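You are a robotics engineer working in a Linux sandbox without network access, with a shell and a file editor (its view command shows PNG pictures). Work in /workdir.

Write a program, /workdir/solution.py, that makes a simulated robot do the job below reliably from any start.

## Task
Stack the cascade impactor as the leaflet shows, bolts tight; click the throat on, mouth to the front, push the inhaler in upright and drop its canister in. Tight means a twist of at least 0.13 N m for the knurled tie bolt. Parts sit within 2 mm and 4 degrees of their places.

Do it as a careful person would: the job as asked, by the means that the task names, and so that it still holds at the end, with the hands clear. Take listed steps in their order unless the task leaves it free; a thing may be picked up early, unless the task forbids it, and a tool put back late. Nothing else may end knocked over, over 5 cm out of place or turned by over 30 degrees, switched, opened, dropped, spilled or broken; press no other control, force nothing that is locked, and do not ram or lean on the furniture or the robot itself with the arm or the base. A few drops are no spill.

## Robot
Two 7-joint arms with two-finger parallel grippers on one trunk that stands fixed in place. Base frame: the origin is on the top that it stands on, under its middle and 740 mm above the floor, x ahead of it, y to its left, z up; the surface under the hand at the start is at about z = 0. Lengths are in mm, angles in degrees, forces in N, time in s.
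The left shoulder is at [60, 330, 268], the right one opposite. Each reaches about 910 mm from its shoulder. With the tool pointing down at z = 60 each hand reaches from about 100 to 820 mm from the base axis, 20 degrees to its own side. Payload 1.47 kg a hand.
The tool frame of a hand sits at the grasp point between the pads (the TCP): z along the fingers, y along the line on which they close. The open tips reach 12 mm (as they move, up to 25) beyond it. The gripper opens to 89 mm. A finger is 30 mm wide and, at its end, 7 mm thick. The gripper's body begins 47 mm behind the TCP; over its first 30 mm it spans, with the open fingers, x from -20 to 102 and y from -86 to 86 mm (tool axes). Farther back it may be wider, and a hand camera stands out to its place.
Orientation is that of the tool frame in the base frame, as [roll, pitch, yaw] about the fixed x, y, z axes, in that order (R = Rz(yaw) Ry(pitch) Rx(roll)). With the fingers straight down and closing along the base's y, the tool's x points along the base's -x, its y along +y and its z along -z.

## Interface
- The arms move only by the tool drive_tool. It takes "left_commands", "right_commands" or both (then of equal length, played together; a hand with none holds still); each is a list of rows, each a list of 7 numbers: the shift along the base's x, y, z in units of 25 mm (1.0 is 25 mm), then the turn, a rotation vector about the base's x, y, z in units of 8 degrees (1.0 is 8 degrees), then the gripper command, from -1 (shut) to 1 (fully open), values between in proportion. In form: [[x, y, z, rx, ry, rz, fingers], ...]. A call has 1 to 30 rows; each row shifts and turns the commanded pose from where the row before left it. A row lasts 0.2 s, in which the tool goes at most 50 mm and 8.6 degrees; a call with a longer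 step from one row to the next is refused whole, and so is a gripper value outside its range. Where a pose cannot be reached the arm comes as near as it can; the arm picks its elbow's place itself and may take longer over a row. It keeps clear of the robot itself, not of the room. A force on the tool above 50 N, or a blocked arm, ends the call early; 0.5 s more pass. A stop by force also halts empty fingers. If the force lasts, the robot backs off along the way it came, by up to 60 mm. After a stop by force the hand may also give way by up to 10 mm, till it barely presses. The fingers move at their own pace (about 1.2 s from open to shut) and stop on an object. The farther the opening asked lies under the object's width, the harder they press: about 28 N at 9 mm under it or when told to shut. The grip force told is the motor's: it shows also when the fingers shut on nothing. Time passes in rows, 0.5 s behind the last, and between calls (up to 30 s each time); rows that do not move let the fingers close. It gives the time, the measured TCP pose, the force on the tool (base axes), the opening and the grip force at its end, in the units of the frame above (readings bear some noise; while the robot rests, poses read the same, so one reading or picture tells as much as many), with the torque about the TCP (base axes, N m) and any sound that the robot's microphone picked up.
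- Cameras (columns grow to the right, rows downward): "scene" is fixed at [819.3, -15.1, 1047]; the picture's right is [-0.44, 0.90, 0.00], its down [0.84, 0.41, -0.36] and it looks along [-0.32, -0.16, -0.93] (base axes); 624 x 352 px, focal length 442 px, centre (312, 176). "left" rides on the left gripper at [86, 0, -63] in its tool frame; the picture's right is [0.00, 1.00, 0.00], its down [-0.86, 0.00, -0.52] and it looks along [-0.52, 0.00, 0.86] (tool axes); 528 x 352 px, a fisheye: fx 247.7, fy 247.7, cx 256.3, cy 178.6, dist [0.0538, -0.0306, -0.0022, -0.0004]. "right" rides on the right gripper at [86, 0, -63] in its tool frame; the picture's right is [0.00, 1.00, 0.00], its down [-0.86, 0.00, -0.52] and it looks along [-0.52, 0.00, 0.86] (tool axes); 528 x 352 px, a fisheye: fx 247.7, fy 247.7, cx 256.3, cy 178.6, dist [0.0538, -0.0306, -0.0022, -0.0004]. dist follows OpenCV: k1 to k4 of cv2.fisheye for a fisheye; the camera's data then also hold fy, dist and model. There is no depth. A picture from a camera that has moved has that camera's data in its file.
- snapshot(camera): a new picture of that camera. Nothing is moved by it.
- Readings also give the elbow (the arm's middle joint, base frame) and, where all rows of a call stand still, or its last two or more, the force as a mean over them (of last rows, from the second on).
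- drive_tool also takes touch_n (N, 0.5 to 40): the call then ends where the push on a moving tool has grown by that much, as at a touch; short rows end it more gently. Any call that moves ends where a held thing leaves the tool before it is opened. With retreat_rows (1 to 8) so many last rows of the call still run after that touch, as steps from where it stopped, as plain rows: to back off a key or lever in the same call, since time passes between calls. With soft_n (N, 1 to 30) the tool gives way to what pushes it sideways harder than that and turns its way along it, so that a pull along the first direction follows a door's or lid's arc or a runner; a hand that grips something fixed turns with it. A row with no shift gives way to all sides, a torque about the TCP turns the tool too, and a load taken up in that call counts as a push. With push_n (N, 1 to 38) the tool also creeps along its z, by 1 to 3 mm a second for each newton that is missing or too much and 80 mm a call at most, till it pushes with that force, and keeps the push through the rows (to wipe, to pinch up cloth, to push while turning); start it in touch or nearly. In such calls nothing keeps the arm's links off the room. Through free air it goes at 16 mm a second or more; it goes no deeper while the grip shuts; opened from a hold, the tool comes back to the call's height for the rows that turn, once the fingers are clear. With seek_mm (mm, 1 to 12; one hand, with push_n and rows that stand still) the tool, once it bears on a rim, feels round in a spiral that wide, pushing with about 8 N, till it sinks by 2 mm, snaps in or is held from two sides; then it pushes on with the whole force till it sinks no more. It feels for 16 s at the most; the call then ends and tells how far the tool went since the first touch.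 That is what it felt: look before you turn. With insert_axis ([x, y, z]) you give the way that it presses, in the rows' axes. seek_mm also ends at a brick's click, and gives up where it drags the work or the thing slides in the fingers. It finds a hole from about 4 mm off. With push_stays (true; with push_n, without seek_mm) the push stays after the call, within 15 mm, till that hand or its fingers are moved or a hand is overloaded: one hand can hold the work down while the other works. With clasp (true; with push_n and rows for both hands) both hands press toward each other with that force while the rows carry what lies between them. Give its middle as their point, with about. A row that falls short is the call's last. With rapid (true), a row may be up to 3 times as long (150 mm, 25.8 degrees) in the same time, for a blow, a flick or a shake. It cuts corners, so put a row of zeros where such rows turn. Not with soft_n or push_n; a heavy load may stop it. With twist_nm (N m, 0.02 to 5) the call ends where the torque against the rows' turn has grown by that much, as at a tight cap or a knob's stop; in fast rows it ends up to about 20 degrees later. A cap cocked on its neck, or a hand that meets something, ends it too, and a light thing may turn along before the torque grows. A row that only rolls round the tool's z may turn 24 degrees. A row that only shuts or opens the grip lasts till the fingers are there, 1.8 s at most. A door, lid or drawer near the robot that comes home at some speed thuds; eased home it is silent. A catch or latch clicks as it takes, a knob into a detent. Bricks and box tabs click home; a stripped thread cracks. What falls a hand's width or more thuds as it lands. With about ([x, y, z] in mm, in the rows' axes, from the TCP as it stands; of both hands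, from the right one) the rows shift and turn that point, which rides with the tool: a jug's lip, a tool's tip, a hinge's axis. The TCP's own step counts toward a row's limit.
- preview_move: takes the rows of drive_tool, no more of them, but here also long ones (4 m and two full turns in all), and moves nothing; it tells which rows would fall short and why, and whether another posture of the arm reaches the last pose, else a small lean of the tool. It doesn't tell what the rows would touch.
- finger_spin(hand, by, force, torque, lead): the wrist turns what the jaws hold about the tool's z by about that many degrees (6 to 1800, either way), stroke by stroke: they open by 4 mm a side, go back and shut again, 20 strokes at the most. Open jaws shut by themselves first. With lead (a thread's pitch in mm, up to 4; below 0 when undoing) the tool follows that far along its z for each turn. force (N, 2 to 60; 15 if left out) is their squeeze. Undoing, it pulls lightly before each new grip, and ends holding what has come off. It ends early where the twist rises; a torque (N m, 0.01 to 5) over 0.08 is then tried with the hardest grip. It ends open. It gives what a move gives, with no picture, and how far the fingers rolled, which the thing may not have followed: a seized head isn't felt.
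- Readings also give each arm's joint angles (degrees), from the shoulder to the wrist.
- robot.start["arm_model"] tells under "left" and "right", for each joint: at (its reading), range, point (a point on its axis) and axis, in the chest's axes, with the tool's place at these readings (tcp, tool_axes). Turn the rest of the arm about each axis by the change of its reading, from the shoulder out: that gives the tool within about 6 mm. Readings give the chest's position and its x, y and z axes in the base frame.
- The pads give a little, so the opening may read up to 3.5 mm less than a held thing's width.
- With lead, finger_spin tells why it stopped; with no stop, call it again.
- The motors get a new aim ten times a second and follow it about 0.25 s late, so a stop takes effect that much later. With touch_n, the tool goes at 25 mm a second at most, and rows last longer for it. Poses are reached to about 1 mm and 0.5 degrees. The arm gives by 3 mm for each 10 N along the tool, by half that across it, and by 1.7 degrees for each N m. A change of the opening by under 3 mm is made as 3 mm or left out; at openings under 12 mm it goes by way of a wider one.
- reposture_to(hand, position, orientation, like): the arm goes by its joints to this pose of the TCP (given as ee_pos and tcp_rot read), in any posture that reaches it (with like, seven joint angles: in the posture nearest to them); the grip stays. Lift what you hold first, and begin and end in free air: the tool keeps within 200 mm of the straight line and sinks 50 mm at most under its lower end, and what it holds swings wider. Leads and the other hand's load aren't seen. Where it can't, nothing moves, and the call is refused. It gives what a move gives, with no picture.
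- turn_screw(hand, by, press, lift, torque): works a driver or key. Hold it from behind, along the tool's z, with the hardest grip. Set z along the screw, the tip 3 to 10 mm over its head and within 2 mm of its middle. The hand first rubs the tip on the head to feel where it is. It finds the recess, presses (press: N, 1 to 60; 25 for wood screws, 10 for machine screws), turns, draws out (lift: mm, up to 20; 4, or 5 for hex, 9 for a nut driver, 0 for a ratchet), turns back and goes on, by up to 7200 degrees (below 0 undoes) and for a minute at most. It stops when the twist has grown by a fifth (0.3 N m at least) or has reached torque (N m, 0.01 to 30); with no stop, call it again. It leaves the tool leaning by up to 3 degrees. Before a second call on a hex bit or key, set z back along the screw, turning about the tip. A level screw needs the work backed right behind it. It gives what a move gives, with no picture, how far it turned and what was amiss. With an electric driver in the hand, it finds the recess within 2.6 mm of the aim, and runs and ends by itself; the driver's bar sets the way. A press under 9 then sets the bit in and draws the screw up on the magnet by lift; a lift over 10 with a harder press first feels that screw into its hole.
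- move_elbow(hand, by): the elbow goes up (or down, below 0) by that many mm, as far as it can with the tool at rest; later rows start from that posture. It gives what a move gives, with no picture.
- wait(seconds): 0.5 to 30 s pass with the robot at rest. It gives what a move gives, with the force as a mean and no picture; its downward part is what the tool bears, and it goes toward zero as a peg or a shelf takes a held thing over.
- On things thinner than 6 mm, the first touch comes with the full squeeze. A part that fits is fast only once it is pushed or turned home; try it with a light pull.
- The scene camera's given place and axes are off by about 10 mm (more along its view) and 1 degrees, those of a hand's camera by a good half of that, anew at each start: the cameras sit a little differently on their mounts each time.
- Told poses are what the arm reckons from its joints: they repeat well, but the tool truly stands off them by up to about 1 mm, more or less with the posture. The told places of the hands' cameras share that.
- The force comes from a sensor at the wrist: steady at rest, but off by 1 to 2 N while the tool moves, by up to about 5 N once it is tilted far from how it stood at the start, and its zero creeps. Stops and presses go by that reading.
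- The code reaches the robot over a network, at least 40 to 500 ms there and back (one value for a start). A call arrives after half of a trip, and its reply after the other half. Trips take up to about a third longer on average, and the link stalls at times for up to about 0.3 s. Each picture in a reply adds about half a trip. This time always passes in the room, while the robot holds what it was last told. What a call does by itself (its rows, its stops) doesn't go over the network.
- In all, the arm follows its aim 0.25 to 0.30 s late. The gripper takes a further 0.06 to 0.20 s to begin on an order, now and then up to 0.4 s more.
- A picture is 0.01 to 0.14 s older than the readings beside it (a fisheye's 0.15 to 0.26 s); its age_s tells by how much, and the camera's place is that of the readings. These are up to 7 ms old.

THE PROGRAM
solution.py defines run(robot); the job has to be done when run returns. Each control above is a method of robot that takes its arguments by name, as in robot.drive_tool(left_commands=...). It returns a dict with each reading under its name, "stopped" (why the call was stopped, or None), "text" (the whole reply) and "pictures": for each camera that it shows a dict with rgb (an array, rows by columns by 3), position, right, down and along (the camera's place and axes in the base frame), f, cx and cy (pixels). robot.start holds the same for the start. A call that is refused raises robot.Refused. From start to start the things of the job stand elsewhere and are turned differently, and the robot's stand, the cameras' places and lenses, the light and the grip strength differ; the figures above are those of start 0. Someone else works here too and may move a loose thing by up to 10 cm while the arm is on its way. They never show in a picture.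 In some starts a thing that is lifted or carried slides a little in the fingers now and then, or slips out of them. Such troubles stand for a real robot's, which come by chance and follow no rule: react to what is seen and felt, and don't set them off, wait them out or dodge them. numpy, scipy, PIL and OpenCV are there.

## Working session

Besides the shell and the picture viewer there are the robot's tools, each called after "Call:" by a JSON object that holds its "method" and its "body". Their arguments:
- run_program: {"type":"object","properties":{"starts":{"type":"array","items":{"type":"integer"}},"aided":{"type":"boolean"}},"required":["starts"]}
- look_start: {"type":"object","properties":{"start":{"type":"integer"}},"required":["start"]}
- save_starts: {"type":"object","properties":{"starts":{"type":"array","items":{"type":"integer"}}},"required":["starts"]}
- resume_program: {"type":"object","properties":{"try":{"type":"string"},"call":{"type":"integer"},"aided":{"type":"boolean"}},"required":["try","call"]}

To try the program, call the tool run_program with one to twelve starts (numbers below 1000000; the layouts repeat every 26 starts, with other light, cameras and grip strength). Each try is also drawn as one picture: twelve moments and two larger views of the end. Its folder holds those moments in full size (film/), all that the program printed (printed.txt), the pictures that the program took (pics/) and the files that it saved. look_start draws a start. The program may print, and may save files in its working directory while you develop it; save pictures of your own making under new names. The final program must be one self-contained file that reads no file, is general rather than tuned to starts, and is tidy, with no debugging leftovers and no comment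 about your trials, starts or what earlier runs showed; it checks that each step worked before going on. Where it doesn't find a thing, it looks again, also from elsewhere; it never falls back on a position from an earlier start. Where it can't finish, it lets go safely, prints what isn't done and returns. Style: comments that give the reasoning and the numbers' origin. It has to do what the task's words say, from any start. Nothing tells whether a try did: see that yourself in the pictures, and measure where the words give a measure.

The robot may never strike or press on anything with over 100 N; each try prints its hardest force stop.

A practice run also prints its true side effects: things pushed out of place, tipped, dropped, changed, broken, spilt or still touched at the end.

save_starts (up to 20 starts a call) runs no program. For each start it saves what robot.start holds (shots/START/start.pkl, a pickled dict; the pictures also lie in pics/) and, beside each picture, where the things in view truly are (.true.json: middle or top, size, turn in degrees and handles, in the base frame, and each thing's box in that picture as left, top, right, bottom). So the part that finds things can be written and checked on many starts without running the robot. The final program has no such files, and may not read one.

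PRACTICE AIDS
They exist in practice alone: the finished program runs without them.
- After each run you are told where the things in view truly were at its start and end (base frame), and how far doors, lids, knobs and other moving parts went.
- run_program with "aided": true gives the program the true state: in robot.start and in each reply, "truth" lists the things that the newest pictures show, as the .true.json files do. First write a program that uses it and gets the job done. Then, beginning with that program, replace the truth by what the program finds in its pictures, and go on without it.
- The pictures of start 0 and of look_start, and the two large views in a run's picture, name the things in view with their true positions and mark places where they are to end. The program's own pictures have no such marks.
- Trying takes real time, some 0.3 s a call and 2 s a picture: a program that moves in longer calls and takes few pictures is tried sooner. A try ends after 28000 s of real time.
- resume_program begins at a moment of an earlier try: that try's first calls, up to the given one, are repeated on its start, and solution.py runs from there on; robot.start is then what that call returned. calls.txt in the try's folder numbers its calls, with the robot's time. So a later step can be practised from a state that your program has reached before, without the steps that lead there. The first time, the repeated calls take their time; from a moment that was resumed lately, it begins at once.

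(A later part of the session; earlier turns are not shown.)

```bash
cd /workdir; ls; cat build.sh; wc -l src/*.py 2>/dev/null
```

```text
build.sh
core.py
dev.py
dv.py
exp1.py
exp2.py
fitdev.py
harvest.py
lg.py
lib0.py
m1.py
m2.py
m3.py
m4.py
m5.py
main.py
pics
pv.py
replay.py
rp.py
runs
shots
solution.py
src
st.py
start0
t1.py
t10.py
t11.py
t12.py
t13.py
t14.py
t15.py
t16.py
t17.py
t18.py
t19.py
t2.py
t20.py
t21.py
t22.py
t23.py
t24.py
t25.py
t26.py
t27.py
t28.py
t29.py
t3.py
t4.py
t5.py
t6.py
t7.py
t8.py
t9.py
v
v1.pkl
v2.pkl
v3.pkl
v5.pkl
vt.py
xb.sh
#!/bin/bash
# build.sh [RUN N]: core.py (with dev lines), solution.py (dev harness, resuming at the step that begins at call N); build.sh final: the clean program
cd /workdir; cat src/[a-y]_*.py > core.py
if [ "$1" = final ]; then grep -v '#DEV' core.py > solution.py; else cat core.py dev.py > solution.py; [ -n "$1" ] && sed -i "s|^RESUME = None|RESUME = ('/workdir/runs/$1', $2)|" solution.py; fi; true
  156 src/a_geometry.py
  243 src/b_shapes.py
  153 src/c_view.py
  173 src/d_find.py
  153 src/e_arm.py
  146 src/f_parts.py
  187 src/g_bench.py
  294 src/h_handling.py
  245 src/i_job.py
 1750 total
```

```bash
cd /workdir; cat src/a_geometry.py src/b_shapes.py
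```

```text
import colorsys
import contextlib
import functools
import itertools
import math
from typing import NamedTuple

import cv2
import numpy as np
from scipy.ndimage import maximum_filter1d
from scipy.spatial.transform import Rotation

UP = np.array([0.0, 0.0, 1.0])


class Trouble(Exception):
    """A step did not work, and trying again has not helped."""


class Lost(Exception):
    """The part has left the fingers."""


class Slid(Exception):
    """How the part lies in the fingers is no longer known well enough."""


# ---------------------------------------------------------------------------
# Geometry (mm and degrees, in the base frame unless said otherwise)
# ---------------------------------------------------------------------------

def turn(vector):
    """The rotation matrix of a rotation vector."""
    return Rotation.from_rotvec(np.radians(vector)).as_matrix()


def turn_between(before, after):
    """The rotation vector that takes one orientation to another."""
    return np.degrees(Rotation.from_matrix(after @ before.T).as_rotvec())


def heading(yaw):
    return np.array([math.cos(math.radians(yaw)), math.sin(math.radians(yaw)), 0.0])


def bearing(vector):
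    return math.degrees(math.atan2(vector[1], vector[0]))


def wrap(angle, period=360):
    return (angle + period / 2) % period - period / 2


def length(vector):
    return float(np.linalg.norm(vector))


def apart(a, b):
    """The distance of two places as seen from above."""
    return math.hypot(a[0] - b[0], a[1] - b[1])


def at_height(place, z):
    return np.array([place[0], place[1], z], float)


def lattice(box, spacing):
    """Points spread through a box that is given by its three spans."""
    lines = [np.linspace(a, b, 1 + math.ceil(abs(b - a) / spacing)) for a, b in box]
    return np.stack(np.meshgrid(*lines), -1).reshape(-1, 3)


class Pose:
    def __init__(self, place, axes):
        self.place, self.axes = np.array(place, float), np.array(axes, float)

    @property
    def yaw(self):
        return bearing(self.axes[:, 1]) - 90

    @property
    def tilt(self):
        return math.degrees(math.acos(np.clip(self.axes[2, 2], -1, 1)))

    def point(self, own):
        """Points of this pose's own frame, in the base frame."""
        return self.place + np.asarray(own, float) @ self.axes.T

    def own(self, point):
        return (point - self.place) @ self.axes

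    def shifted(self, way):
        return Pose(self.place + way, self.axes)

    def __matmul__(self, inner):
        """A pose that is given in this one's frame, in the base frame."""
        return Pose(self.point(inner.place), self.axes @ inner.axes)

    @property
    def inverse(self):
        return Pose(self.own(np.zeros(3)), self.axes.T)

    def put(self, pose):
        self.place, self.axes = pose.place.copy(), pose.axes.copy()


def upright(place, yaw=0.0):
    return Pose(place, turn(yaw * UP))


# ---------------------------------------------------------------------------
# The gripper
# ---------------------------------------------------------------------------

FULL_OPENING = 88.8
# The camera's side of the hand stands out, so it leans much farther the other way.
LEAST_LEAN, MOST_LEAN = -40, 70


def attitude(yaw, lean=0.0):
    """The tool's orientation. At yaw 0 the fingers close along y and the camera rides on the
    -x side. A lean tips the wrist away from the camera's side, about the closing line."""
    return turn(yaw * UP) @ turn([0, lean, 0]) @ np.diag([-1.0, 1.0, -1.0])


def lean_of(axes):
    return math.degrees(math.atan2(axes[2, 0], -axes[2, 2]))


def tip_reach(opening):
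    """How far the fingertips stand beyond the TCP: the fingers swing on an arc (measured)."""
    return float(np.interp(opening, [0, 10, 20, 28, 36, 54, 70, 89],
                           [24.4, 25.0, 25.2, 25.1, 24.4, 22.1, 18.7, 12.3]))


def finger_boxes(opening):
    """The blade, rib, knuckle and link of each finger, as spans along the tool's axes."""
    tip, inner = tip_reach(opening), opening / 2
    boxes = []
    for side in (-1, 1):
        boxes += [((-15, 15), (side * inner, side * (inner + 8)), (tip - 40, tip + 1)),
                  ((-9, 9), (side * inner, side * (inner + 16)), (tip - 40, tip - 8)),
                  ((-17, 17), (side * inner, side * (inner + 22)), (-50, tip - 31)),
                  ((-17, 17), (side * inner, side * 78), (-77, tip - 52))]
    return boxes


@functools.cache
def hand_hull(opening):
    """Points that fill the hand, in the tool's frame; its back was measured in scene pictures."""
    front = [((-20, 20), (-60, 60), (-77, -47)), ((20, 102), (-20, 20), (-90, -47))]  # and camera
    back = [((-42, 42), (-60, 60), (-150, -77)), ((-48, 48), (-70, 70), (-210, -150))]
    wrist = ((-95, 95), (-95, 95), (-290, -210))
    return np.vstack([lattice(box, 10) for box in finger_boxes(opening)] + [lattice(wrist, 32)]
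                     + [lattice(box, 15) for box in front] + [lattice(box, 22) for box in back])


# ---------------------------------------------------------------------------
# Shapes: the edges that a camera sees of a thing, and the solids that hide edges
# ---------------------------------------------------------------------------

class Shape:
    """In the thing's own frame: z up from its foot, x to its front."""

    def __init__(self, edges=(), walls=(), rods=(), blocks=()):
        self.edges = np.reshape(edges, (-1, 9))    # a point on an edge, its direction, its rounding
        self.walls = np.reshape(walls, (-1, 4))    # y, z0, z1, r: outlines of upright cylinders
        self.rods = np.reshape(rods, (-1, 5))      # y, z0, z1, r0, r1: solid frustums
        self.blocks = np.reshape(blocks, (-1, 6))  # x0, x1, y0, y1, z0, z1: solid boxes

    def __add__(self, other):
        return Shape(np.vstack([self.edges, other.edges]), np.vstack([self.walls, other.walls]),
                     np.vstack([self.rods, other.rods]), np.vstack([self.blocks, other.blocks]))

    def moved(self, y=0.0, z=0.0):
        return Shape(self.edges + [0, y, z, *np.zeros(6)], self.walls + [y, z, z, 0],
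                     self.rods + [y, z, z, 0, 0], self.blocks + [0, 0, y, y, z, z])

    def on_both_sides(self, y):
        return self.moved(y) + self.moved(-y)

    def hides(self, points, eye):
        """Which points have one of the solids between them and the eye."""
        rays = eye - points
        rays /= np.linalg.norm(rays, axis=1, keepdims=True)
        steps = np.r_[0.4, 1:12, 12:150:2.5]
        x, y, z = (points[:, None] + rays[:, None] * steps[:, None]).T
        inside = np.zeros(x.shape, bool)
        skin = 0.25  # an edge is not hidden by the solid that it lies on
        for middle, z0, z1, r0, r1 in self.rods:
            radius = r0 + (r1 - r0) * (z - z0) / (z1 - z0) - skin
            inside |= (z > z0) & (z < z1 - skin) & (x * x + (y - middle) ** 2 < radius ** 2)
        for x0, x1, y0, y1, z0, z1 in self.blocks:
            inside |= ((x > x0 + skin) & (x < x1 - skin) & (y > y0 + skin) & (y < y1 - skin)
                       & (z > z0) & (z < z1 - skin))
        return inside.any(axis=0)

    @property
    def top(self):
        return max([*self.rods[:, 2], *self.blocks[:, 5]])

    @property
    def body(self):
        return Shape(rods=self.rods, blocks=self.blocks)

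    def solids(self):
        """The corners of each solid."""
        circle = np.array([heading(angle) for angle in range(0, 360, 15)])
        return ([np.vstack([r0 * circle + [0, y, z0], r1 * circle + [0, y, z1]])
                 for y, z0, z1, r0, r1 in self.rods]
                + [np.array([*itertools.product(*box.reshape(3, 2))]) for box in self.blocks])

    def corners(self):
        return np.vstack(self.solids)

    def middle(self):
        return (self.corners.min(axis=0) + self.corners.max(axis=0)) / 2

    @property
    def radius(self):
        return np.linalg.norm(self.corners - self.middle, axis=1).max()

    def seen_from(self, eye, sharp=False):
        """The edges that are in plain sight from there; if sharp, all rounded ones among them."""
        edges = [self.edges]
        for y, z0, z1, r in self.walls:
            way = eye - [0, y, 0]
            spread = math.degrees(math.acos(min(1.0, r / apart(way, (0, 0)))))
            for side in (-spread, spread):
                foot = [0, y, 0] + r * heading(bearing(way) + side)
                edges.append(line(foot + z0 * UP, foot + z1 * UP).edges)
        points, directions, roundings = np.hsplit(np.vstack(edges), 3)
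        if sharp:
            return points - 0.3 * roundings, directions
        # A rounded edge shows only as an outline, where the line of sight grazes it.
        radii = np.linalg.norm(roundings, axis=1) / math.sqrt(2)
        across = np.cross(directions, eye - points)
        across /= np.linalg.norm(across, axis=1, keepdims=True)
        bulges = np.sum(across * roundings, axis=1)
        shown = (np.abs(bulges) >= 0.9 * radii) & ~self.hides(points, eye)
        points = points - roundings + across * np.copysign(radii, bulges)[:, None]
        return points[shown], directions[shown]


def line(start, end, spacing=3.0):
    start, way = np.array(start, float), np.subtract(end, start)
    shares = np.linspace(0.1, 0.9, max(3, round(length(way) / spacing)))
    return Shape([[*(start + share * way), *(way / length(way)), 0, 0, 0] for share in shares])


def outline(corners, spacing=3.0):
    return sum((line(a, b, spacing) for a, b in zip(corners, corners[1:] + corners[:1])), Shape())


def ring(r, z):
    angles = np.linspace(0, 360, max(16, round(1.8 * r)), endpoint=False)
    return Shape([[*(r * heading(a) + z * UP), *heading(a + 90), 0, 0, 0] for a in angles])


def rod(r, z0, z1, top_r=None):
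    return Shape(rods=[0, z0, z1, r, top_r or r])


def post(r, z0, z1):
    """A rod whose sides show against what lies behind it."""
    return rod(r, z0, z1) + Shape(walls=[0, z0, z1, r])


def rectangle(x0, x1, half, z, spacing=3.0):
    return outline([(x0, -half, z), (x1, -half, z), (x1, half, z), (x0, half, z)], spacing)


def block(x0, x1, half, z0, z1):
    return Shape(blocks=[x0, x1, -half, half, z0, z1])


def cuboid(x0, x1, half, z0, z1, radius):
    """A box with rounded edges. A rounding leads from the middle of the curve to the corner."""
    uprights = (line((x, y, z0), (x, y, z1), 2) for x in (x0, x1) for y in (-half, half))
    shape = sum(uprights, block(x0, x1, half, z0, z1) + rectangle(x0, x1, half, z0, 2)
                + rectangle(x0, x1, half, z1, 2))
    points, directions, roundings = np.hsplit(shape.edges, 3)
    roundings += radius * np.sign(points - [(x0 + x1) / 2, 0, (z0 + z1) / 2]) * (directions == 0)
    return shape


def slab(depth, width, top, spacing):
    """A dark plate lying on the table."""
    sides = (-depth / 2, depth / 2, width / 2)
    return block(*sides, -1, top) + rectangle(*sides, top, spacing) + rectangle(*sides, 0, spacing)


# The sizes below were measured on the parts, in calibrated close views and with the gripper.
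BOARD_TOP = 8.0
POST_Y = 43.0      # the two posts of the base, and the cone's ears over them
FIRST_LEVEL = 20.0  # the ring on the base, where the stack begins
STAGE_RISE = 18.0  # what each stage adds to the stack

BOARD = slab(248, 253, BOARD_TOP, 10)  # one is 248 mm wide, the other 258
BASE = (slab(90, 130, 14, 5) + rectangle(30.3, 42.8, 25.5, 14)  # the plate and its yellow label
        + ring(27.2, 19.6) + rod(27, 0, FIRST_LEVEL)
        + (ring(8, 52) + post(8, 14, 52)).on_both_sides(POST_Y))
FILTER = ring(16.9, 11.2) + ring(18, 0) + rod(18, 0, 11)
CUP = ring(18.2, 12) + ring(18, 0) + rod(18, 0, 12)
STAGE = (ring(27.1, 3.3) + ring(27.1, 17.8) + rod(27, 0, 18)  # the coloured band
         + ring(22.8, 18) + ring(22.8, 21.3) + rod(22.8, 0, 21.3))  # the spigot
EARS = sum((line((x, y * 26, z), (x, y * 50, z)) for x in (-11.5, 11.5) for y in (-1, 1)
            for z in (6, 14)), block(-11.5, 11.5, 54.6, 6, 14))
CONE = (ring(27.2, 0) + ring(27.2, 14) + rod(27, 0, 14) + rod(27, 13.7, 22.5, 15)
        + ring(15, 22.5) + post(15, 22.5, 36.4) + ring(15, 36.4) + ring(11.2, 36.4)  # the neck
        + EARS + line((-7, 0, 14), (7, 0, 14)).on_both_sides(54.6)
        + ring(4.5, 14).on_both_sides(POST_Y))
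BOLT_HEAD = ring(10.6, 120.2) + ring(10.6, 106) + post(10.6, 106, 120.2)
BOLT = BOLT_HEAD + post(2.7, 0, 100)
SLEEVE = ring(7.3, 57) + post(7.3, 0, 57)  # what a bolt stands in on its board
THROAT = (cuboid(-14.9, 17.3, 15, 17, 52.2, 1.7) + rod(9, 4, 17)
          + cuboid(17.3, 36.1, 16.2, 21.9, 49.8, 3.8))  # the mouth
SOCKET = rod(13.5, 0, 17)  # what the throat stands in on its board
MOUTHPIECE = cuboid(-30.2, 0, 10.6, 4.7, 20.2, 3.2) + outline(  # and its black opening
    [(-30.2, -7.9, 6.8), (-30.2, 7.9, 6.8), (-30.2, 7.9, 16.6), (-30.2, -7.9, 16.6)], 2)
INHALER = ring(14.5, 0) + post(14.5, 0, 56.2) + ring(14.5, 56.2) + ring(12.4, 56.2) + MOUTHPIECE
CANISTER = (ring(10.2, 0) + rod(10.2, 0, 8) + post(11.7, 8, 54.2) + ring(11.7, 54.2)
            + ring(11.7, 42.6))  # the label's blue band
LEAFLET = sum((block(-200, -step, 212, 0, 1.73 * (step + 14)) for step in range(0, 154, 14)),
              Shape())  # it leans back from its foot, at 60 degrees
TRUNK = rod(56, 0, 40) + rod(45, 0, 130) + rod(22, 0, 900)  # the robot's own


class Thing(Pose):
    """A shape at a pose."""

    def __init__(self, shape, pose):
        super().__init__(pose.place, pose.axes)
        self.shape = shape

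    @property
    def middle(self):
        return self.point(self.shape.middle)

    @property
    def corners(self):
        return self.point(self.shape.corners)

    @property
    def top(self):
        return self.corners[:, 2].max()

    def edges_for(self, view, screens=()):
        """The points and directions of the edges that this view should show."""
        points, directions = self.shape.seen_from(self.own(view.eye))
        points, directions = self.point(points), directions @ self.axes.T
        shown = view.shows(points)
        for screen in screens:
            shown[shown] = ~screen.shape.hides(screen.own(points[shown]), screen.own(view.eye))
        return points[shown], directions[shown]



class Relief:
    """How high some things stand over each square millimetre round the robot."""

    HALF = 1200

    def __init__(self, things):
        solids = [thing.point(corners) for thing in things for corners in thing.shape.solids]
        self.outlines = sorted(((corners[:, 2].max(), cv2.convexHull(self.cells(corners)))
                                for corners in solids), key=lambda outline: outline[0])
        self.maps = {}

    def cells(self, points):
        return np.int32(points[..., :2] + self.HALF + 0.5)

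    def heights(self, points, margin=0):
        """The greatest height within that margin of each point."""
        if margin not in self.maps:
            self.maps[margin] = np.zeros((2 * self.HALF, 2 * self.HALF), np.float32)
            for top, corners in self.outlines:
                cv2.fillConvexPoly(self.maps[margin], corners, top)
                cv2.polylines(self.maps[margin], [corners], True, top, 2 * margin + 1)
        cells = self.cells(points)
        return self.maps[margin][cells[..., 1], cells[..., 0]]

    def headroom(self, points, margin=0):
        """How far the points could come straight down."""
        return float(np.min(points[:, 2] - self.heights(points, margin)))

    def crowding(self, points):
        """A cost for points that come down close by things, and a great one for each that hits."""
        cost = 0
        for margin, toll in ((7, 2), (5, 7), (3, 16), (1, 39)):
            points = points[points[:, 2] < self.heights(points, margin) + 1]
            if not len(points):
                return cost
            cost += toll
        return cost + 150 * np.sum(points[:, 2] < self.heights(points) + 1)
```

```bash
cd /workdir; cat src/c_view.py src/d_find.py src/e_arm.py
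```

```text
# ---------------------------------------------------------------------------
# Pictures, and fitting shapes to them
# ---------------------------------------------------------------------------

class View:
    """A picture with its camera. The views of a hand share that hand's mount correction:
    a shift and a turn in the camera's own axes."""

    def __init__(self, picture, mount=None):
        self.rgb = picture["rgb"].astype(np.float32)
        self.tone = np.sqrt(self.rgb + 4)  # evens out the grain between dark and bright
        smooth = cv2.blur(self.tone, (1, 3))
        self.grain = np.median(np.linalg.norm(np.diff(smooth, axis=1), axis=2))
        self.told_eye = np.array(picture["position"], float)
        self.told_axes = np.array([picture[key] for key in ("right", "down", "along")], float)
        self.focal = np.array([picture["f"], picture.get("fy", picture["f"])])
        self.centre = np.array([picture["cx"], picture["cy"]])
        self.dist = picture.get("dist")
        self.mount = np.zeros(6) if mount is None else mount
        self.clear = np.zeros(self.rgb.shape[:2], np.uint8)
        self.clear[4:-4, 4:-4] = 1

    @property
    def eye(self):
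        return self.told_eye + self.mount[:3] @ self.told_axes

    @property
    def axes(self):
        return turn(self.mount[3:]).T @ self.told_axes

    def lens(self, rays):
        """Pixels of rays that are given in the camera's axes."""
        if self.dist is None:
            scale = 1 / np.maximum(rays[..., 2], 1e-6)
        else:
            off = np.maximum(np.hypot(rays[..., 0], rays[..., 1]), 1e-9)
            angle = np.minimum(np.arctan2(off, rays[..., 2]), 1.5)
            scale = angle * np.polyval([*self.dist[::-1], 1], angle * angle) / off
        return self.centre + self.focal * rays[..., :2] * scale[..., None]

    def pixels(self, points):
        return self.lens((points - self.eye) @ self.axes.T)

    def mask_gripper(self, tool, opening):
        """Leaves out the lens's dark rim and what the fingers cover."""
        rows, columns = np.indices(self.clear.shape)
        self.clear[np.hypot(columns - self.centre[0], rows - self.centre[1]) > 250] = 0
        for box in finger_boxes(opening):
            pixels = self.pixels(tool.point(lattice(box, 15)))
            cv2.fillConvexPoly(self.clear, cv2.convexHull(np.int32(pixels)), 0)

    def sample(self, image, pixels, method=cv2.INTER_LINEAR):
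        grid = np.float32(pixels if pixels.ndim == 3 else pixels[None])
        if not grid.size:
            return np.zeros(pixels.shape[:-1] + image.shape[2:], image.dtype)
        values = cv2.remap(image, grid, None, method)
        return values if pixels.ndim == 3 else values[0]

    def shows(self, points):
        return self.sample(self.clear, self.pixels(points), cv2.INTER_NEAREST) > 0

    def colours(self, points):
        """The colours at those of the points that are in the picture."""
        return self.sample(self.rgb, self.pixels(points[self.shows(points)]))

    def edge_offsets(self, pixels, normals, reach):
        """How far along each normal the likeliest edge lies, in pixels; NaN where none does."""
        steps = np.arange(-reach - 1.5, reach + 1.6, 0.25)
        across = pixels[:, None] + normals[:, None] * steps[:, None]
        along = (normals[:, ::-1] * [-1, 1])[:, None]
        profile = sum(self.sample(self.tone, across + k * along, cv2.INTER_CUBIC)
                      for k in (-1, 0, 1)) / 3
        slope = np.linalg.norm(profile[:, 4:] - profile[:, :-4], axis=2)
        before, here, after, steps = slope[:, :-2], slope[:, 1:-1], slope[:, 2:], steps[3:-3]
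        peak = (here >= before) & (here > after) & (here > 0.1 + 2.5 * self.grain)
        merit = peak * np.sqrt(here) * np.exp(-(steps / reach) ** 2)
        best = np.arange(len(pixels)), merit.argmax(axis=1)
        bend = np.minimum(before[best] - 2 * here[best] + after[best], -1e-6)
        offsets = steps[best[1]] + 0.125 * (before[best] - after[best]) / bend
        return np.where(merit[best] > 0, offsets, np.nan)

    def misses(self, thing, reach, screens=()):
        """For each shown edge point of a thing: the point, how far the picture's edge lies from
        it in pixels, and by how many pixels it would go that way per mm of motion."""
        points, directions = thing.edges_for(self, screens)
        pixels = self.pixels(points)
        motion = np.stack([self.pixels(points + 0.1 * axis) - pixels for axis in np.eye(3)], 2) * 10
        along = np.einsum("npk,nk->np", motion, directions)
        normals = along[:, ::-1] * [-1, 1] / (np.linalg.norm(along, axis=1, keepdims=True) + 1e-9)
        # The shapes are good to half a millimetre; from close by, that counts as one pixel.
        unit = max(1, 0.5 * self.focal[0] / length(thing.point(thing.shape.top * UP) - self.eye))
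        return (points, self.edge_offsets(pixels, normals, reach * unit) / unit,
                np.einsum("npk,np->nk", motion, normals) / unit)


# Freedoms of a fit: rows of a shift (mm) and a turn (degrees) about the thing's place.
SLIDE = np.eye(6)[[0, 1]]
SLIDE_AND_TURN = np.eye(6)[[0, 1, 5]]
SHIFT = np.eye(6)[[0, 1, 2]]
FREE = np.eye(6)
MOUNT_DOUBT = np.array([6, 6, 6, 0.6, 0.6, 0.6])  # how far a hand's camera sits off its told place


def fit(views, thing, freedoms, reaches=(6, 4, 2, 1.5), screens=()):
    """Moves a thing till its edges lie on the pictures' edges. Returns how well they then do."""
    fit_together([(views, thing)], freedoms, reaches, screens)
    return agreement(views, thing, screens)


def fit_together(scenes, freedoms, reaches, screens=(), mount=None):
    """Fits several things, each to its own views; a mount, if given, is corrected along with
    them. Each round looks for edges within the next reach (pixels) and solves with weights that
    let stray edges count for little."""
    starts = 6 + len(freedoms) * np.arange(len(scenes) + 1)
    for reach in reaches:
        rows, wanted = [], []
        if mount is not None:  # what the pictures leave open stays as the robot tells it
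            rows.append(np.eye(6, starts[-1]) * reach / MOUNT_DOUBT[:, None])
            wanted.append(-mount * reach / MOUNT_DOUBT)
        for (views, thing), start in zip(scenes, starts):
            for view in views:
                points, offsets, pull = view.misses(thing, reach, screens)
                row = np.zeros((len(points), starts[-1]))
                twist = np.radians(np.cross(points - thing.place, pull))
                row[:, start:start + len(freedoms)] = np.hstack([pull, twist]) @ freedoms.T
                if mount is not None:
                    row[:, :3] = -pull @ view.axes.T
                    row[:, 3:6] = -np.radians(np.cross(points - view.eye, pull)) @ view.axes.T
                rows.append(row[np.isfinite(offsets)])
                wanted.append(offsets[np.isfinite(offsets)])
        rows, wanted, step = np.vstack(rows), np.concatenate(wanted), np.zeros(starts[-1])
        for _ in range(12):
            weighted = rows.T / (1 + ((wanted - rows @ step) / (0.25 * reach)) ** 2)
            step = np.linalg.solve(weighted @ rows + 0.1 * np.eye(len(step)), weighted @ wanted)
        if mount is not None:
            mount += step[:6]
        for (_, thing), start in zip(scenes, starts):
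            motion = step[start:start + len(freedoms)] @ freedoms
            thing.place = thing.place + motion[:3]
            thing.axes = turn(motion[3:]) @ thing.axes


def borne_out(views, thing, screens=()):
    """For each shown edge point of a thing, whether its picture has an edge within a pixel."""
    return np.abs(np.concatenate([view.misses(thing, 1.5, screens)[1] for view in views])) < 1


def agreement(views, thing, screens=()):
    """The share of a thing's edges that the pictures bear out."""
    borne = borne_out(views, thing, screens)
    return borne.sum() / max(len(borne), 12)


# ---------------------------------------------------------------------------
# Finding things
# ---------------------------------------------------------------------------

class Map:
    """A square of the table as seen from above; rows run along y, columns along x."""

    def __init__(self, middle, radius, border, cell):
        span = np.arange(-radius - border, radius + border, cell)
        self.xy = np.stack(np.meshgrid(middle[0] + span, middle[1] + span), -1)
        self.cell, self.inside = cell, self.near(middle, radius)

    def near(self, place, radius):
        return np.linalg.norm(self.xy - place[:2], axis=2) < radius

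    def paint(self, view, image, z):
        """A picture laid onto the level plane at z, and where it shows that plane."""
        pixels = view.pixels(np.dstack([self.xy, np.full(self.xy.shape[:2], z)]))
        return view.sample(image, pixels), np.float32(view.sample(view.clear, pixels) > 0)


def mean_under(image, stencil):
    return cv2.filter2D(image, -1, np.float32(stencil / np.abs(stencil).sum()),
                        borderType=cv2.BORDER_CONSTANT)


class Ground(Map):
    """The colours round a place, by which the large things are found roughly: the boards and the
    base are dark, the base's label is yellow, and the leaflet is pale but not the table's hue."""

    def __init__(self, views, middle, radius):
        super().__init__(middle, radius, 240, 4)
        sums = seen = 0
        for view in views:
            rgb, shown = self.paint(view, view.rgb, BOARD_TOP)
            red, green, blue = cv2.split(rgb + 8)
            dimness = np.log(np.percentile(view.rgb[..., 1], 85) / green)
            pale = np.clip((0.7 - dimness) / 0.25, -1, 1)  # a board is a third as bright
            yellowness = np.minimum(red / 1.15, green) / blue * (red > green)
            redness = np.log(red / green)
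            redness -= np.percentile(redness[pale * shown > 0.5], 15)
            paper = np.minimum((redness - 0.14) / 0.05, (1.1 - dimness) / 0.2)
            sums += shown * np.array([pale, np.clip(2 * (yellowness - 1.6), 0, 1),
                                      np.clip(paper, -1, 1)])
            seen += shown
        self.pale, self.yellow, self.paper = sums / np.maximum(seen, 1)

    def rate(self, shape, ahead, aside):
        """How well a shape fits at each place, up to 1: the strips on either side of its outline
        are compared. `ahead` and `aside` are the places of a stencil's cells in its frame."""
        _, depth, _, width, _, _ = shape.blocks[0]
        if shape is LEAFLET:  # only its foot lies on the table
            outside = np.maximum(ahead, aside - width)
            return mean_under(self.paper, -np.sign(outside) * (outside < 24) * (ahead > -24))
        outside = np.maximum(np.abs(ahead) - depth, aside - width)
        scores = mean_under(self.pale, np.sign(outside) * (np.abs(outside) < 14))
        if shape is BASE:
            label = (np.abs(ahead - 36.5) < 6) & (aside < 25)
            return 0.7 * scores + 0.5 * mean_under(self.yellow, label)
        return scores

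    def find(self, shape, others=()):
        """The likeliest place of a shape away from the others, as a thing, and its score."""
        allowed = np.all([self.inside] + [~self.near(other.place, 170) for other in others], axis=0)
        span = np.arange(-240, 241, self.cell)
        x, y = np.meshgrid(span, span)
        found = []
        for yaw in range(-180, 180, 6) if shape is BASE else range(-69, 70, 3):
            cos, sin, _ = heading(yaw)
            scores = self.rate(shape, x * cos + y * sin, np.abs(y * cos - x * sin)) * allowed
            cell = np.unravel_index(scores.argmax(), scores.shape)
            found.append((Thing(shape, upright(at_height(self.xy[cell], 0), yaw)), scores[cell]))
        return max(found, key=lambda candidate: candidate[1])


def level_edges(shape, up):
    """Those edges of a shape that lie about level and show from most sides above it, when `up`
    is the upward direction in its frame. The points are given from its middle."""
    points, directions = shape.seen_from(shape.middle + 320 * up, sharp=True)
    aside = np.linalg.svd([up])[2][1]
    eyes = [shape.middle + 320 * up + 130 * turn(angle * up) @ aside for angle in range(0, 360, 60)]
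    hidden = np.mean([shape.hides(points, eye) for eye in eyes], axis=0)
    kept = (hidden < 0.4) & (np.abs(directions @ up) < 0.65)
    return points[kept] - shape.middle, directions[kept]


class Area(Map):
    """Some views of a round stretch of the table, laid onto level planes at many heights. An edge
    lies at the same place in all the views on the plane of its own height only."""

    def __init__(self, arm, views, middle, radius, cell):
        super().__init__(middle, radius, 72, cell)
        self.arm, self.views = arm, views
        self.levels = np.arange(-8, 300, 2 * cell)
        self.edges = np.zeros((len(self.levels), *self.inside.shape), np.complex64)
        self.painted = set()
        blurs = [0.4 * cell * view.focal[0] / length(middle - view.eye) for view in views]
        self.tones = [cv2.GaussianBlur(view.tone, (0, 0), blur) for view, blur in zip(views, blurs)]

    def paint_edges(self, level):
        """How the edges run on a plane, as a complex number of twice their normal's angle: near 1
        in size where all the views show the same clear edge."""
        field = seen = 0
        for view, tone in zip(self.views, self.tones):
            tone, shown = self.paint(view, tone, self.levels[level])
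            tone = cv2.GaussianBlur(tone, (0, 0), 1 / self.cell)
            slope = np.gradient(tone, axis=1) + 1j * np.gradient(tone, axis=0)
            shown = cv2.erode(shown, np.ones((5, 5)))
            field += shown * np.sum(slope ** 2, 2) / (np.sum(np.abs(slope) ** 2, 2) + 0.08)
            seen += shown
        self.edges[level] = field / np.maximum(seen, 2)
        self.painted.add(level)

    def match(self, points, directions, cells):
        """The best of some cells for the middle of these edges, and their scores of up to 1. The
        edges are tried in three lots, and each lot weeds out most of the cells."""
        rises, rows, columns = np.int32(np.round(points[:, ::-1] / self.cell / [2, 1, 1])).T
        size = len(self.xy)
        levels = np.arange(cells.min() // size ** 2, cells.max() // size ** 2 + 1)
        for level in set(np.add.outer(levels, np.unique(rises)).flat) - self.painted:
            self.paint_edges(np.clip(level, 0, len(self.levels) - 1))
        steps = (rises * size + rows) * size + columns
        along = np.exp(-2j * np.arctan2(directions[:, 1], directions[:, 0]))
        weights, scores = np.complex64(-along / len(points)), 0
        for lot, kept in enumerate((len(cells) // 8 + 300, len(cells) // 64 + 300, 300)):
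            lookups = cells[:, None] + steps[lot::3]
            scores = scores + (self.edges.take(lookups, mode="clip") @ weights[lot::3]).real
            best = np.argpartition(-scores, min(kept, len(cells) - 1))[:kept]
            cells, scores = cells[best], scores[best]
        return cells, scores

    def sightings(self, kind, ups, allowed):
        """Poses of a part by its edges, the likeliest first. `ups` are the directions of its frame
        that may point up; `allowed` tells for each height and place whether its middle may."""
        cells, found = np.flatnonzero(allowed & self.inside), []
        for up in ups:
            points, directions = level_edges(kind.shape, up)
            sparse = slice(None, None, 1 + len(points) // (120 // self.cell))
            tipped = Rotation.align_vectors([UP], [up])[0].as_matrix()
            period = kind.period if abs(up[2]) > 0.999 else 360
            # From one yaw to the next, its far ends move by three cells.
            step = math.degrees(3 * self.cell / np.hypot(*(points @ tipped.T).T[:2]).max())
            for yaw in np.arange(0, period or 1, step):
                axes = turn(yaw * UP) @ tipped
                best, scores = self.match(points[sparse] @ axes.T, directions[sparse] @ axes.T, cells)
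                found += [(score, cell, axes) for score, cell in zip(scores, best) if score > 0.3]
        marks, taken = 30 * np.eye(3)[[0, 2] if kind.period else [2]], []
        for score, cell, axes in sorted(found, key=lambda sighting: -sighting[0]):
            level, row, column = np.unravel_index(cell, self.edges.shape)
            middle = at_height(self.xy[row, column], self.levels[level])
            ends = middle + np.vstack([marks, -marks]) @ axes.T
            if all(np.abs(ends - other).max() > 12 for other in taken):  # not the same again
                taken.append(ends)
                yield Thing(kind.shape, Pose(middle - axes @ kind.shape.middle, axes)), score


def colours_on(views, thing, patch):
    """The colours of the pictures at those points of a patch that the thing doesn't hide."""
    points = patch.edges[:, :3]
    shown = [points[~thing.shape.hides(points, thing.own(view.eye))] for view in views]
    return np.vstack([view.colours(thing.point(own)) for view, own in zip(views, shown)])


def colour_name(rgb):
    """The name of a colour that is given as a multiple of the boards' grey, which takes the
    light's brightness and cast out of it. The hues are those of the parts."""
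    hue, saturation, value = colorsys.rgb_to_hsv(*rgb)
    if saturation < 0.38 or value < 0.75:
        return "black" if value < 0.68 else "grey" if value < 1.5 else "pale"
    hues = {"red": 4, "orange": 20, "yellow": 45, "green": 125, "teal": 195, "blue": 226,
            "purple": 285}
    return min(hues, key=lambda name: abs(wrap(hues[name] - 360 * hue)))


# ---------------------------------------------------------------------------
# An arm
# ---------------------------------------------------------------------------

def camera_pose(picture):
    axes = np.transpose([picture[key] for key in ("right", "down", "along")])
    return Pose(picture["position"], Rotation.from_matrix(axes).as_matrix())


class Arm:
    """The readings, the camera and the moves of one arm."""

    def __init__(self, robot, side):
        self.robot, self.side = robot, side
        self.read(robot.start)
        self.camera = self.tool.inverse @ camera_pose(robot.start["pictures"][side])
        self.sign = 1 if side == "left" else -1
        self.shoulder = np.array(robot.start["chest position"]) + [60, 330 * self.sign, 0]
        self.asked = FULL_OPENING
        self.mount = np.zeros(6)
        self.grey = None  # the boards' colour as this camera gives it
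        self.held = None  # the part in the fingers
        self.grip = None  # its pose in the tool's frame
        self.held_width = 0.0

    def reading(self, name):
        return np.array(self.reply[f"{self.side}_{name}"], float)

    def read(self, reply):
        self.reply = reply
        axes = Rotation.from_euler("xyz", self.reading("tcp_rot"), degrees=True).as_matrix()
        self.tool = Pose(self.reading("ee_pos"), axes)

    @property
    def opening(self):
        return float(self.reading("opening"))

    @property
    def heard(self):
        """Whether a catch took during the last call."""
        return any(sound in str(self.reply.get("heard")) for sound in ("snap", "click"))

    def twist(self):
        """The torque about the upright, at rest."""
        self.stand(3)
        return self.reading("ft_torque")[2]

    def outward_yaw(self, place):
        """The yaw with the camera on the far side; the wrist rolls as far either way from it."""
        return bearing(place - self.shoulder) + 180

    def roll(self, pose):
        return wrap(pose.yaw - self.outward_yaw(pose.place))

    def roll_now(self):
        """Like roll, but beyond half a turn too: the last joint tells which way it has gone."""
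        joint = self.sign * self.reading("joint angles")[6]
        return joint + wrap(self.roll(self.tool) - joint)

    def spare_reach(self, pose):
        """The wrist's joint lies 247 mm behind the TCP and 76 mm aside, and the elbow is straight
        when it is 649 mm from the shoulder (from the arm's model)."""
        way = pose.point([0, 0, -246.8]) - self.shoulder
        along = way @ pose.axes[:, 2]
        return 649 - math.hypot(along, math.sqrt(way @ way - along ** 2) - 76)

    def look(self):
        picture = self.robot.snapshot(camera=self.side)["pictures"][self.side]
        self.tool = camera_pose(picture) @ self.camera.inverse  # it has settled since the last move
        view = View(picture, self.mount)
        view.mask_gripper(self.tool, self.opening)
        view.tool = self.tool  #DEV
        return view

    def drive(self, steps, **options):
        """Plays rows of a shift and a turn each. Returns why they were stopped, if they were."""
        fingers = 2 * self.asked / FULL_OPENING - 1
        rows = [[*map(float, step / [25, 25, 25, 8, 8, 8]), fingers] for step in np.array(steps)]
        for first in range(0, len(rows), 30):
            commands = {f"{self.side}_commands": rows[first:first + 30]}
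            self.read(self.robot.drive_tool(**commands, **options))
            if self.reply["stopped"]:
                break
        if self.reply["stopped"] or self.reply.get("heard"): trace("   stop", str(self.reply["stopped"]).replace("the force on the tool changed by as much as was asked; the commanded pose now lies on the row's line, as far along as the tool got", "touch"), self.reply.get("heard"), self.opening)  #DEV
        if self.held:
            self.held.put(self.tool @ self.grip)
            if self.opening < 0.8 * self.held_width:
                self.held = None
                raise Lost
        return self.reply["stopped"]

    def stand(self, rows=1, **options):
        return self.drive(np.zeros((rows, 6)), **options)

    def set_opening(self, opening):
        self.asked = opening
        self.stand()

    def shift(self, way, pace=30.0, **options):
        count = max(1, math.ceil(length(way) / pace))
        return self.drive([[*np.divide(way, count), 0, 0, 0]] * count, **options)

    def way_to(self, goal, pace):
        """Poses along a straight line, a row apart, rolling the way that the wrist has room."""
        tool = self.tool
        start_yaw = self.outward_yaw(tool.place) + self.roll_now()
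        swing = self.outward_yaw(goal.place) + self.roll(goal) - start_yaw
        unrolled = turn(-start_yaw * UP) @ tool.axes
        tilt = turn_between(unrolled, turn(-goal.yaw * UP) @ goal.axes)
        way = goal.place - tool.place
        count = max(1, math.ceil(max(length(way) / pace, math.hypot(swing, length(tilt)) / 8.2)))
        return [Pose(tool.place + share * way,
                     turn((start_yaw + share * swing) * UP) @ turn(share * tilt) @ unrolled)
                for share in np.linspace(0, 1, count + 1)]

    def follow(self, poses, pace, **options):
        """Goes through some poses, at most pace mm a row."""
        steps = []
        for before, after in zip(poses, poses[1:]):
            step = np.r_[after.place - before.place, turn_between(before.axes, after.axes)]
            count = max(1, math.ceil(length(step[:3]) / pace))
            steps += [step / count] * count
        return self.drive(steps, **options)

    def move(self, goal, pace, **options):
        return self.follow(self.way_to(goal, pace), pace, **options)

    def go(self, goal, within=4.0, pace=40.0):
        """Moves through free air, and makes sure of having arrived."""
        for _ in range(3):
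            stopped = self.move(goal, pace)
            if stopped:
                raise Trouble(f"the {self.side} arm was stopped: {stopped}")
            miss = length(goal.place - self.tool.place)
            askew = length(turn_between(self.tool.axes, goal.axes))
            if miss < within and askew < max(within, 0.6):
                return
        if miss > within + 1.5 or askew > within + 1.5:
            raise Trouble(f"the {self.side} arm does not reach {goal.place.round()}")

    def let_go(self, room):
        self.held = None
        self.set_opening(min(self.opening + room, FULL_OPENING))

    def lift_elbow(self):
        """Left to itself the elbow drifts aside and down, till the forearm meets the leaflet.
        The fifth joint reads about 0 while the elbow is on top."""
        if abs(self.reading("joint angles")[4]) > 20:
            before = self.reading("joint angles")  #DEV
            self.read(self.robot.move_elbow(hand=self.side, by=200))
            trace("   elbow", self.side, before.round(), self.reading("joint angles").round(), self.reply["stopped"])  #DEV
```

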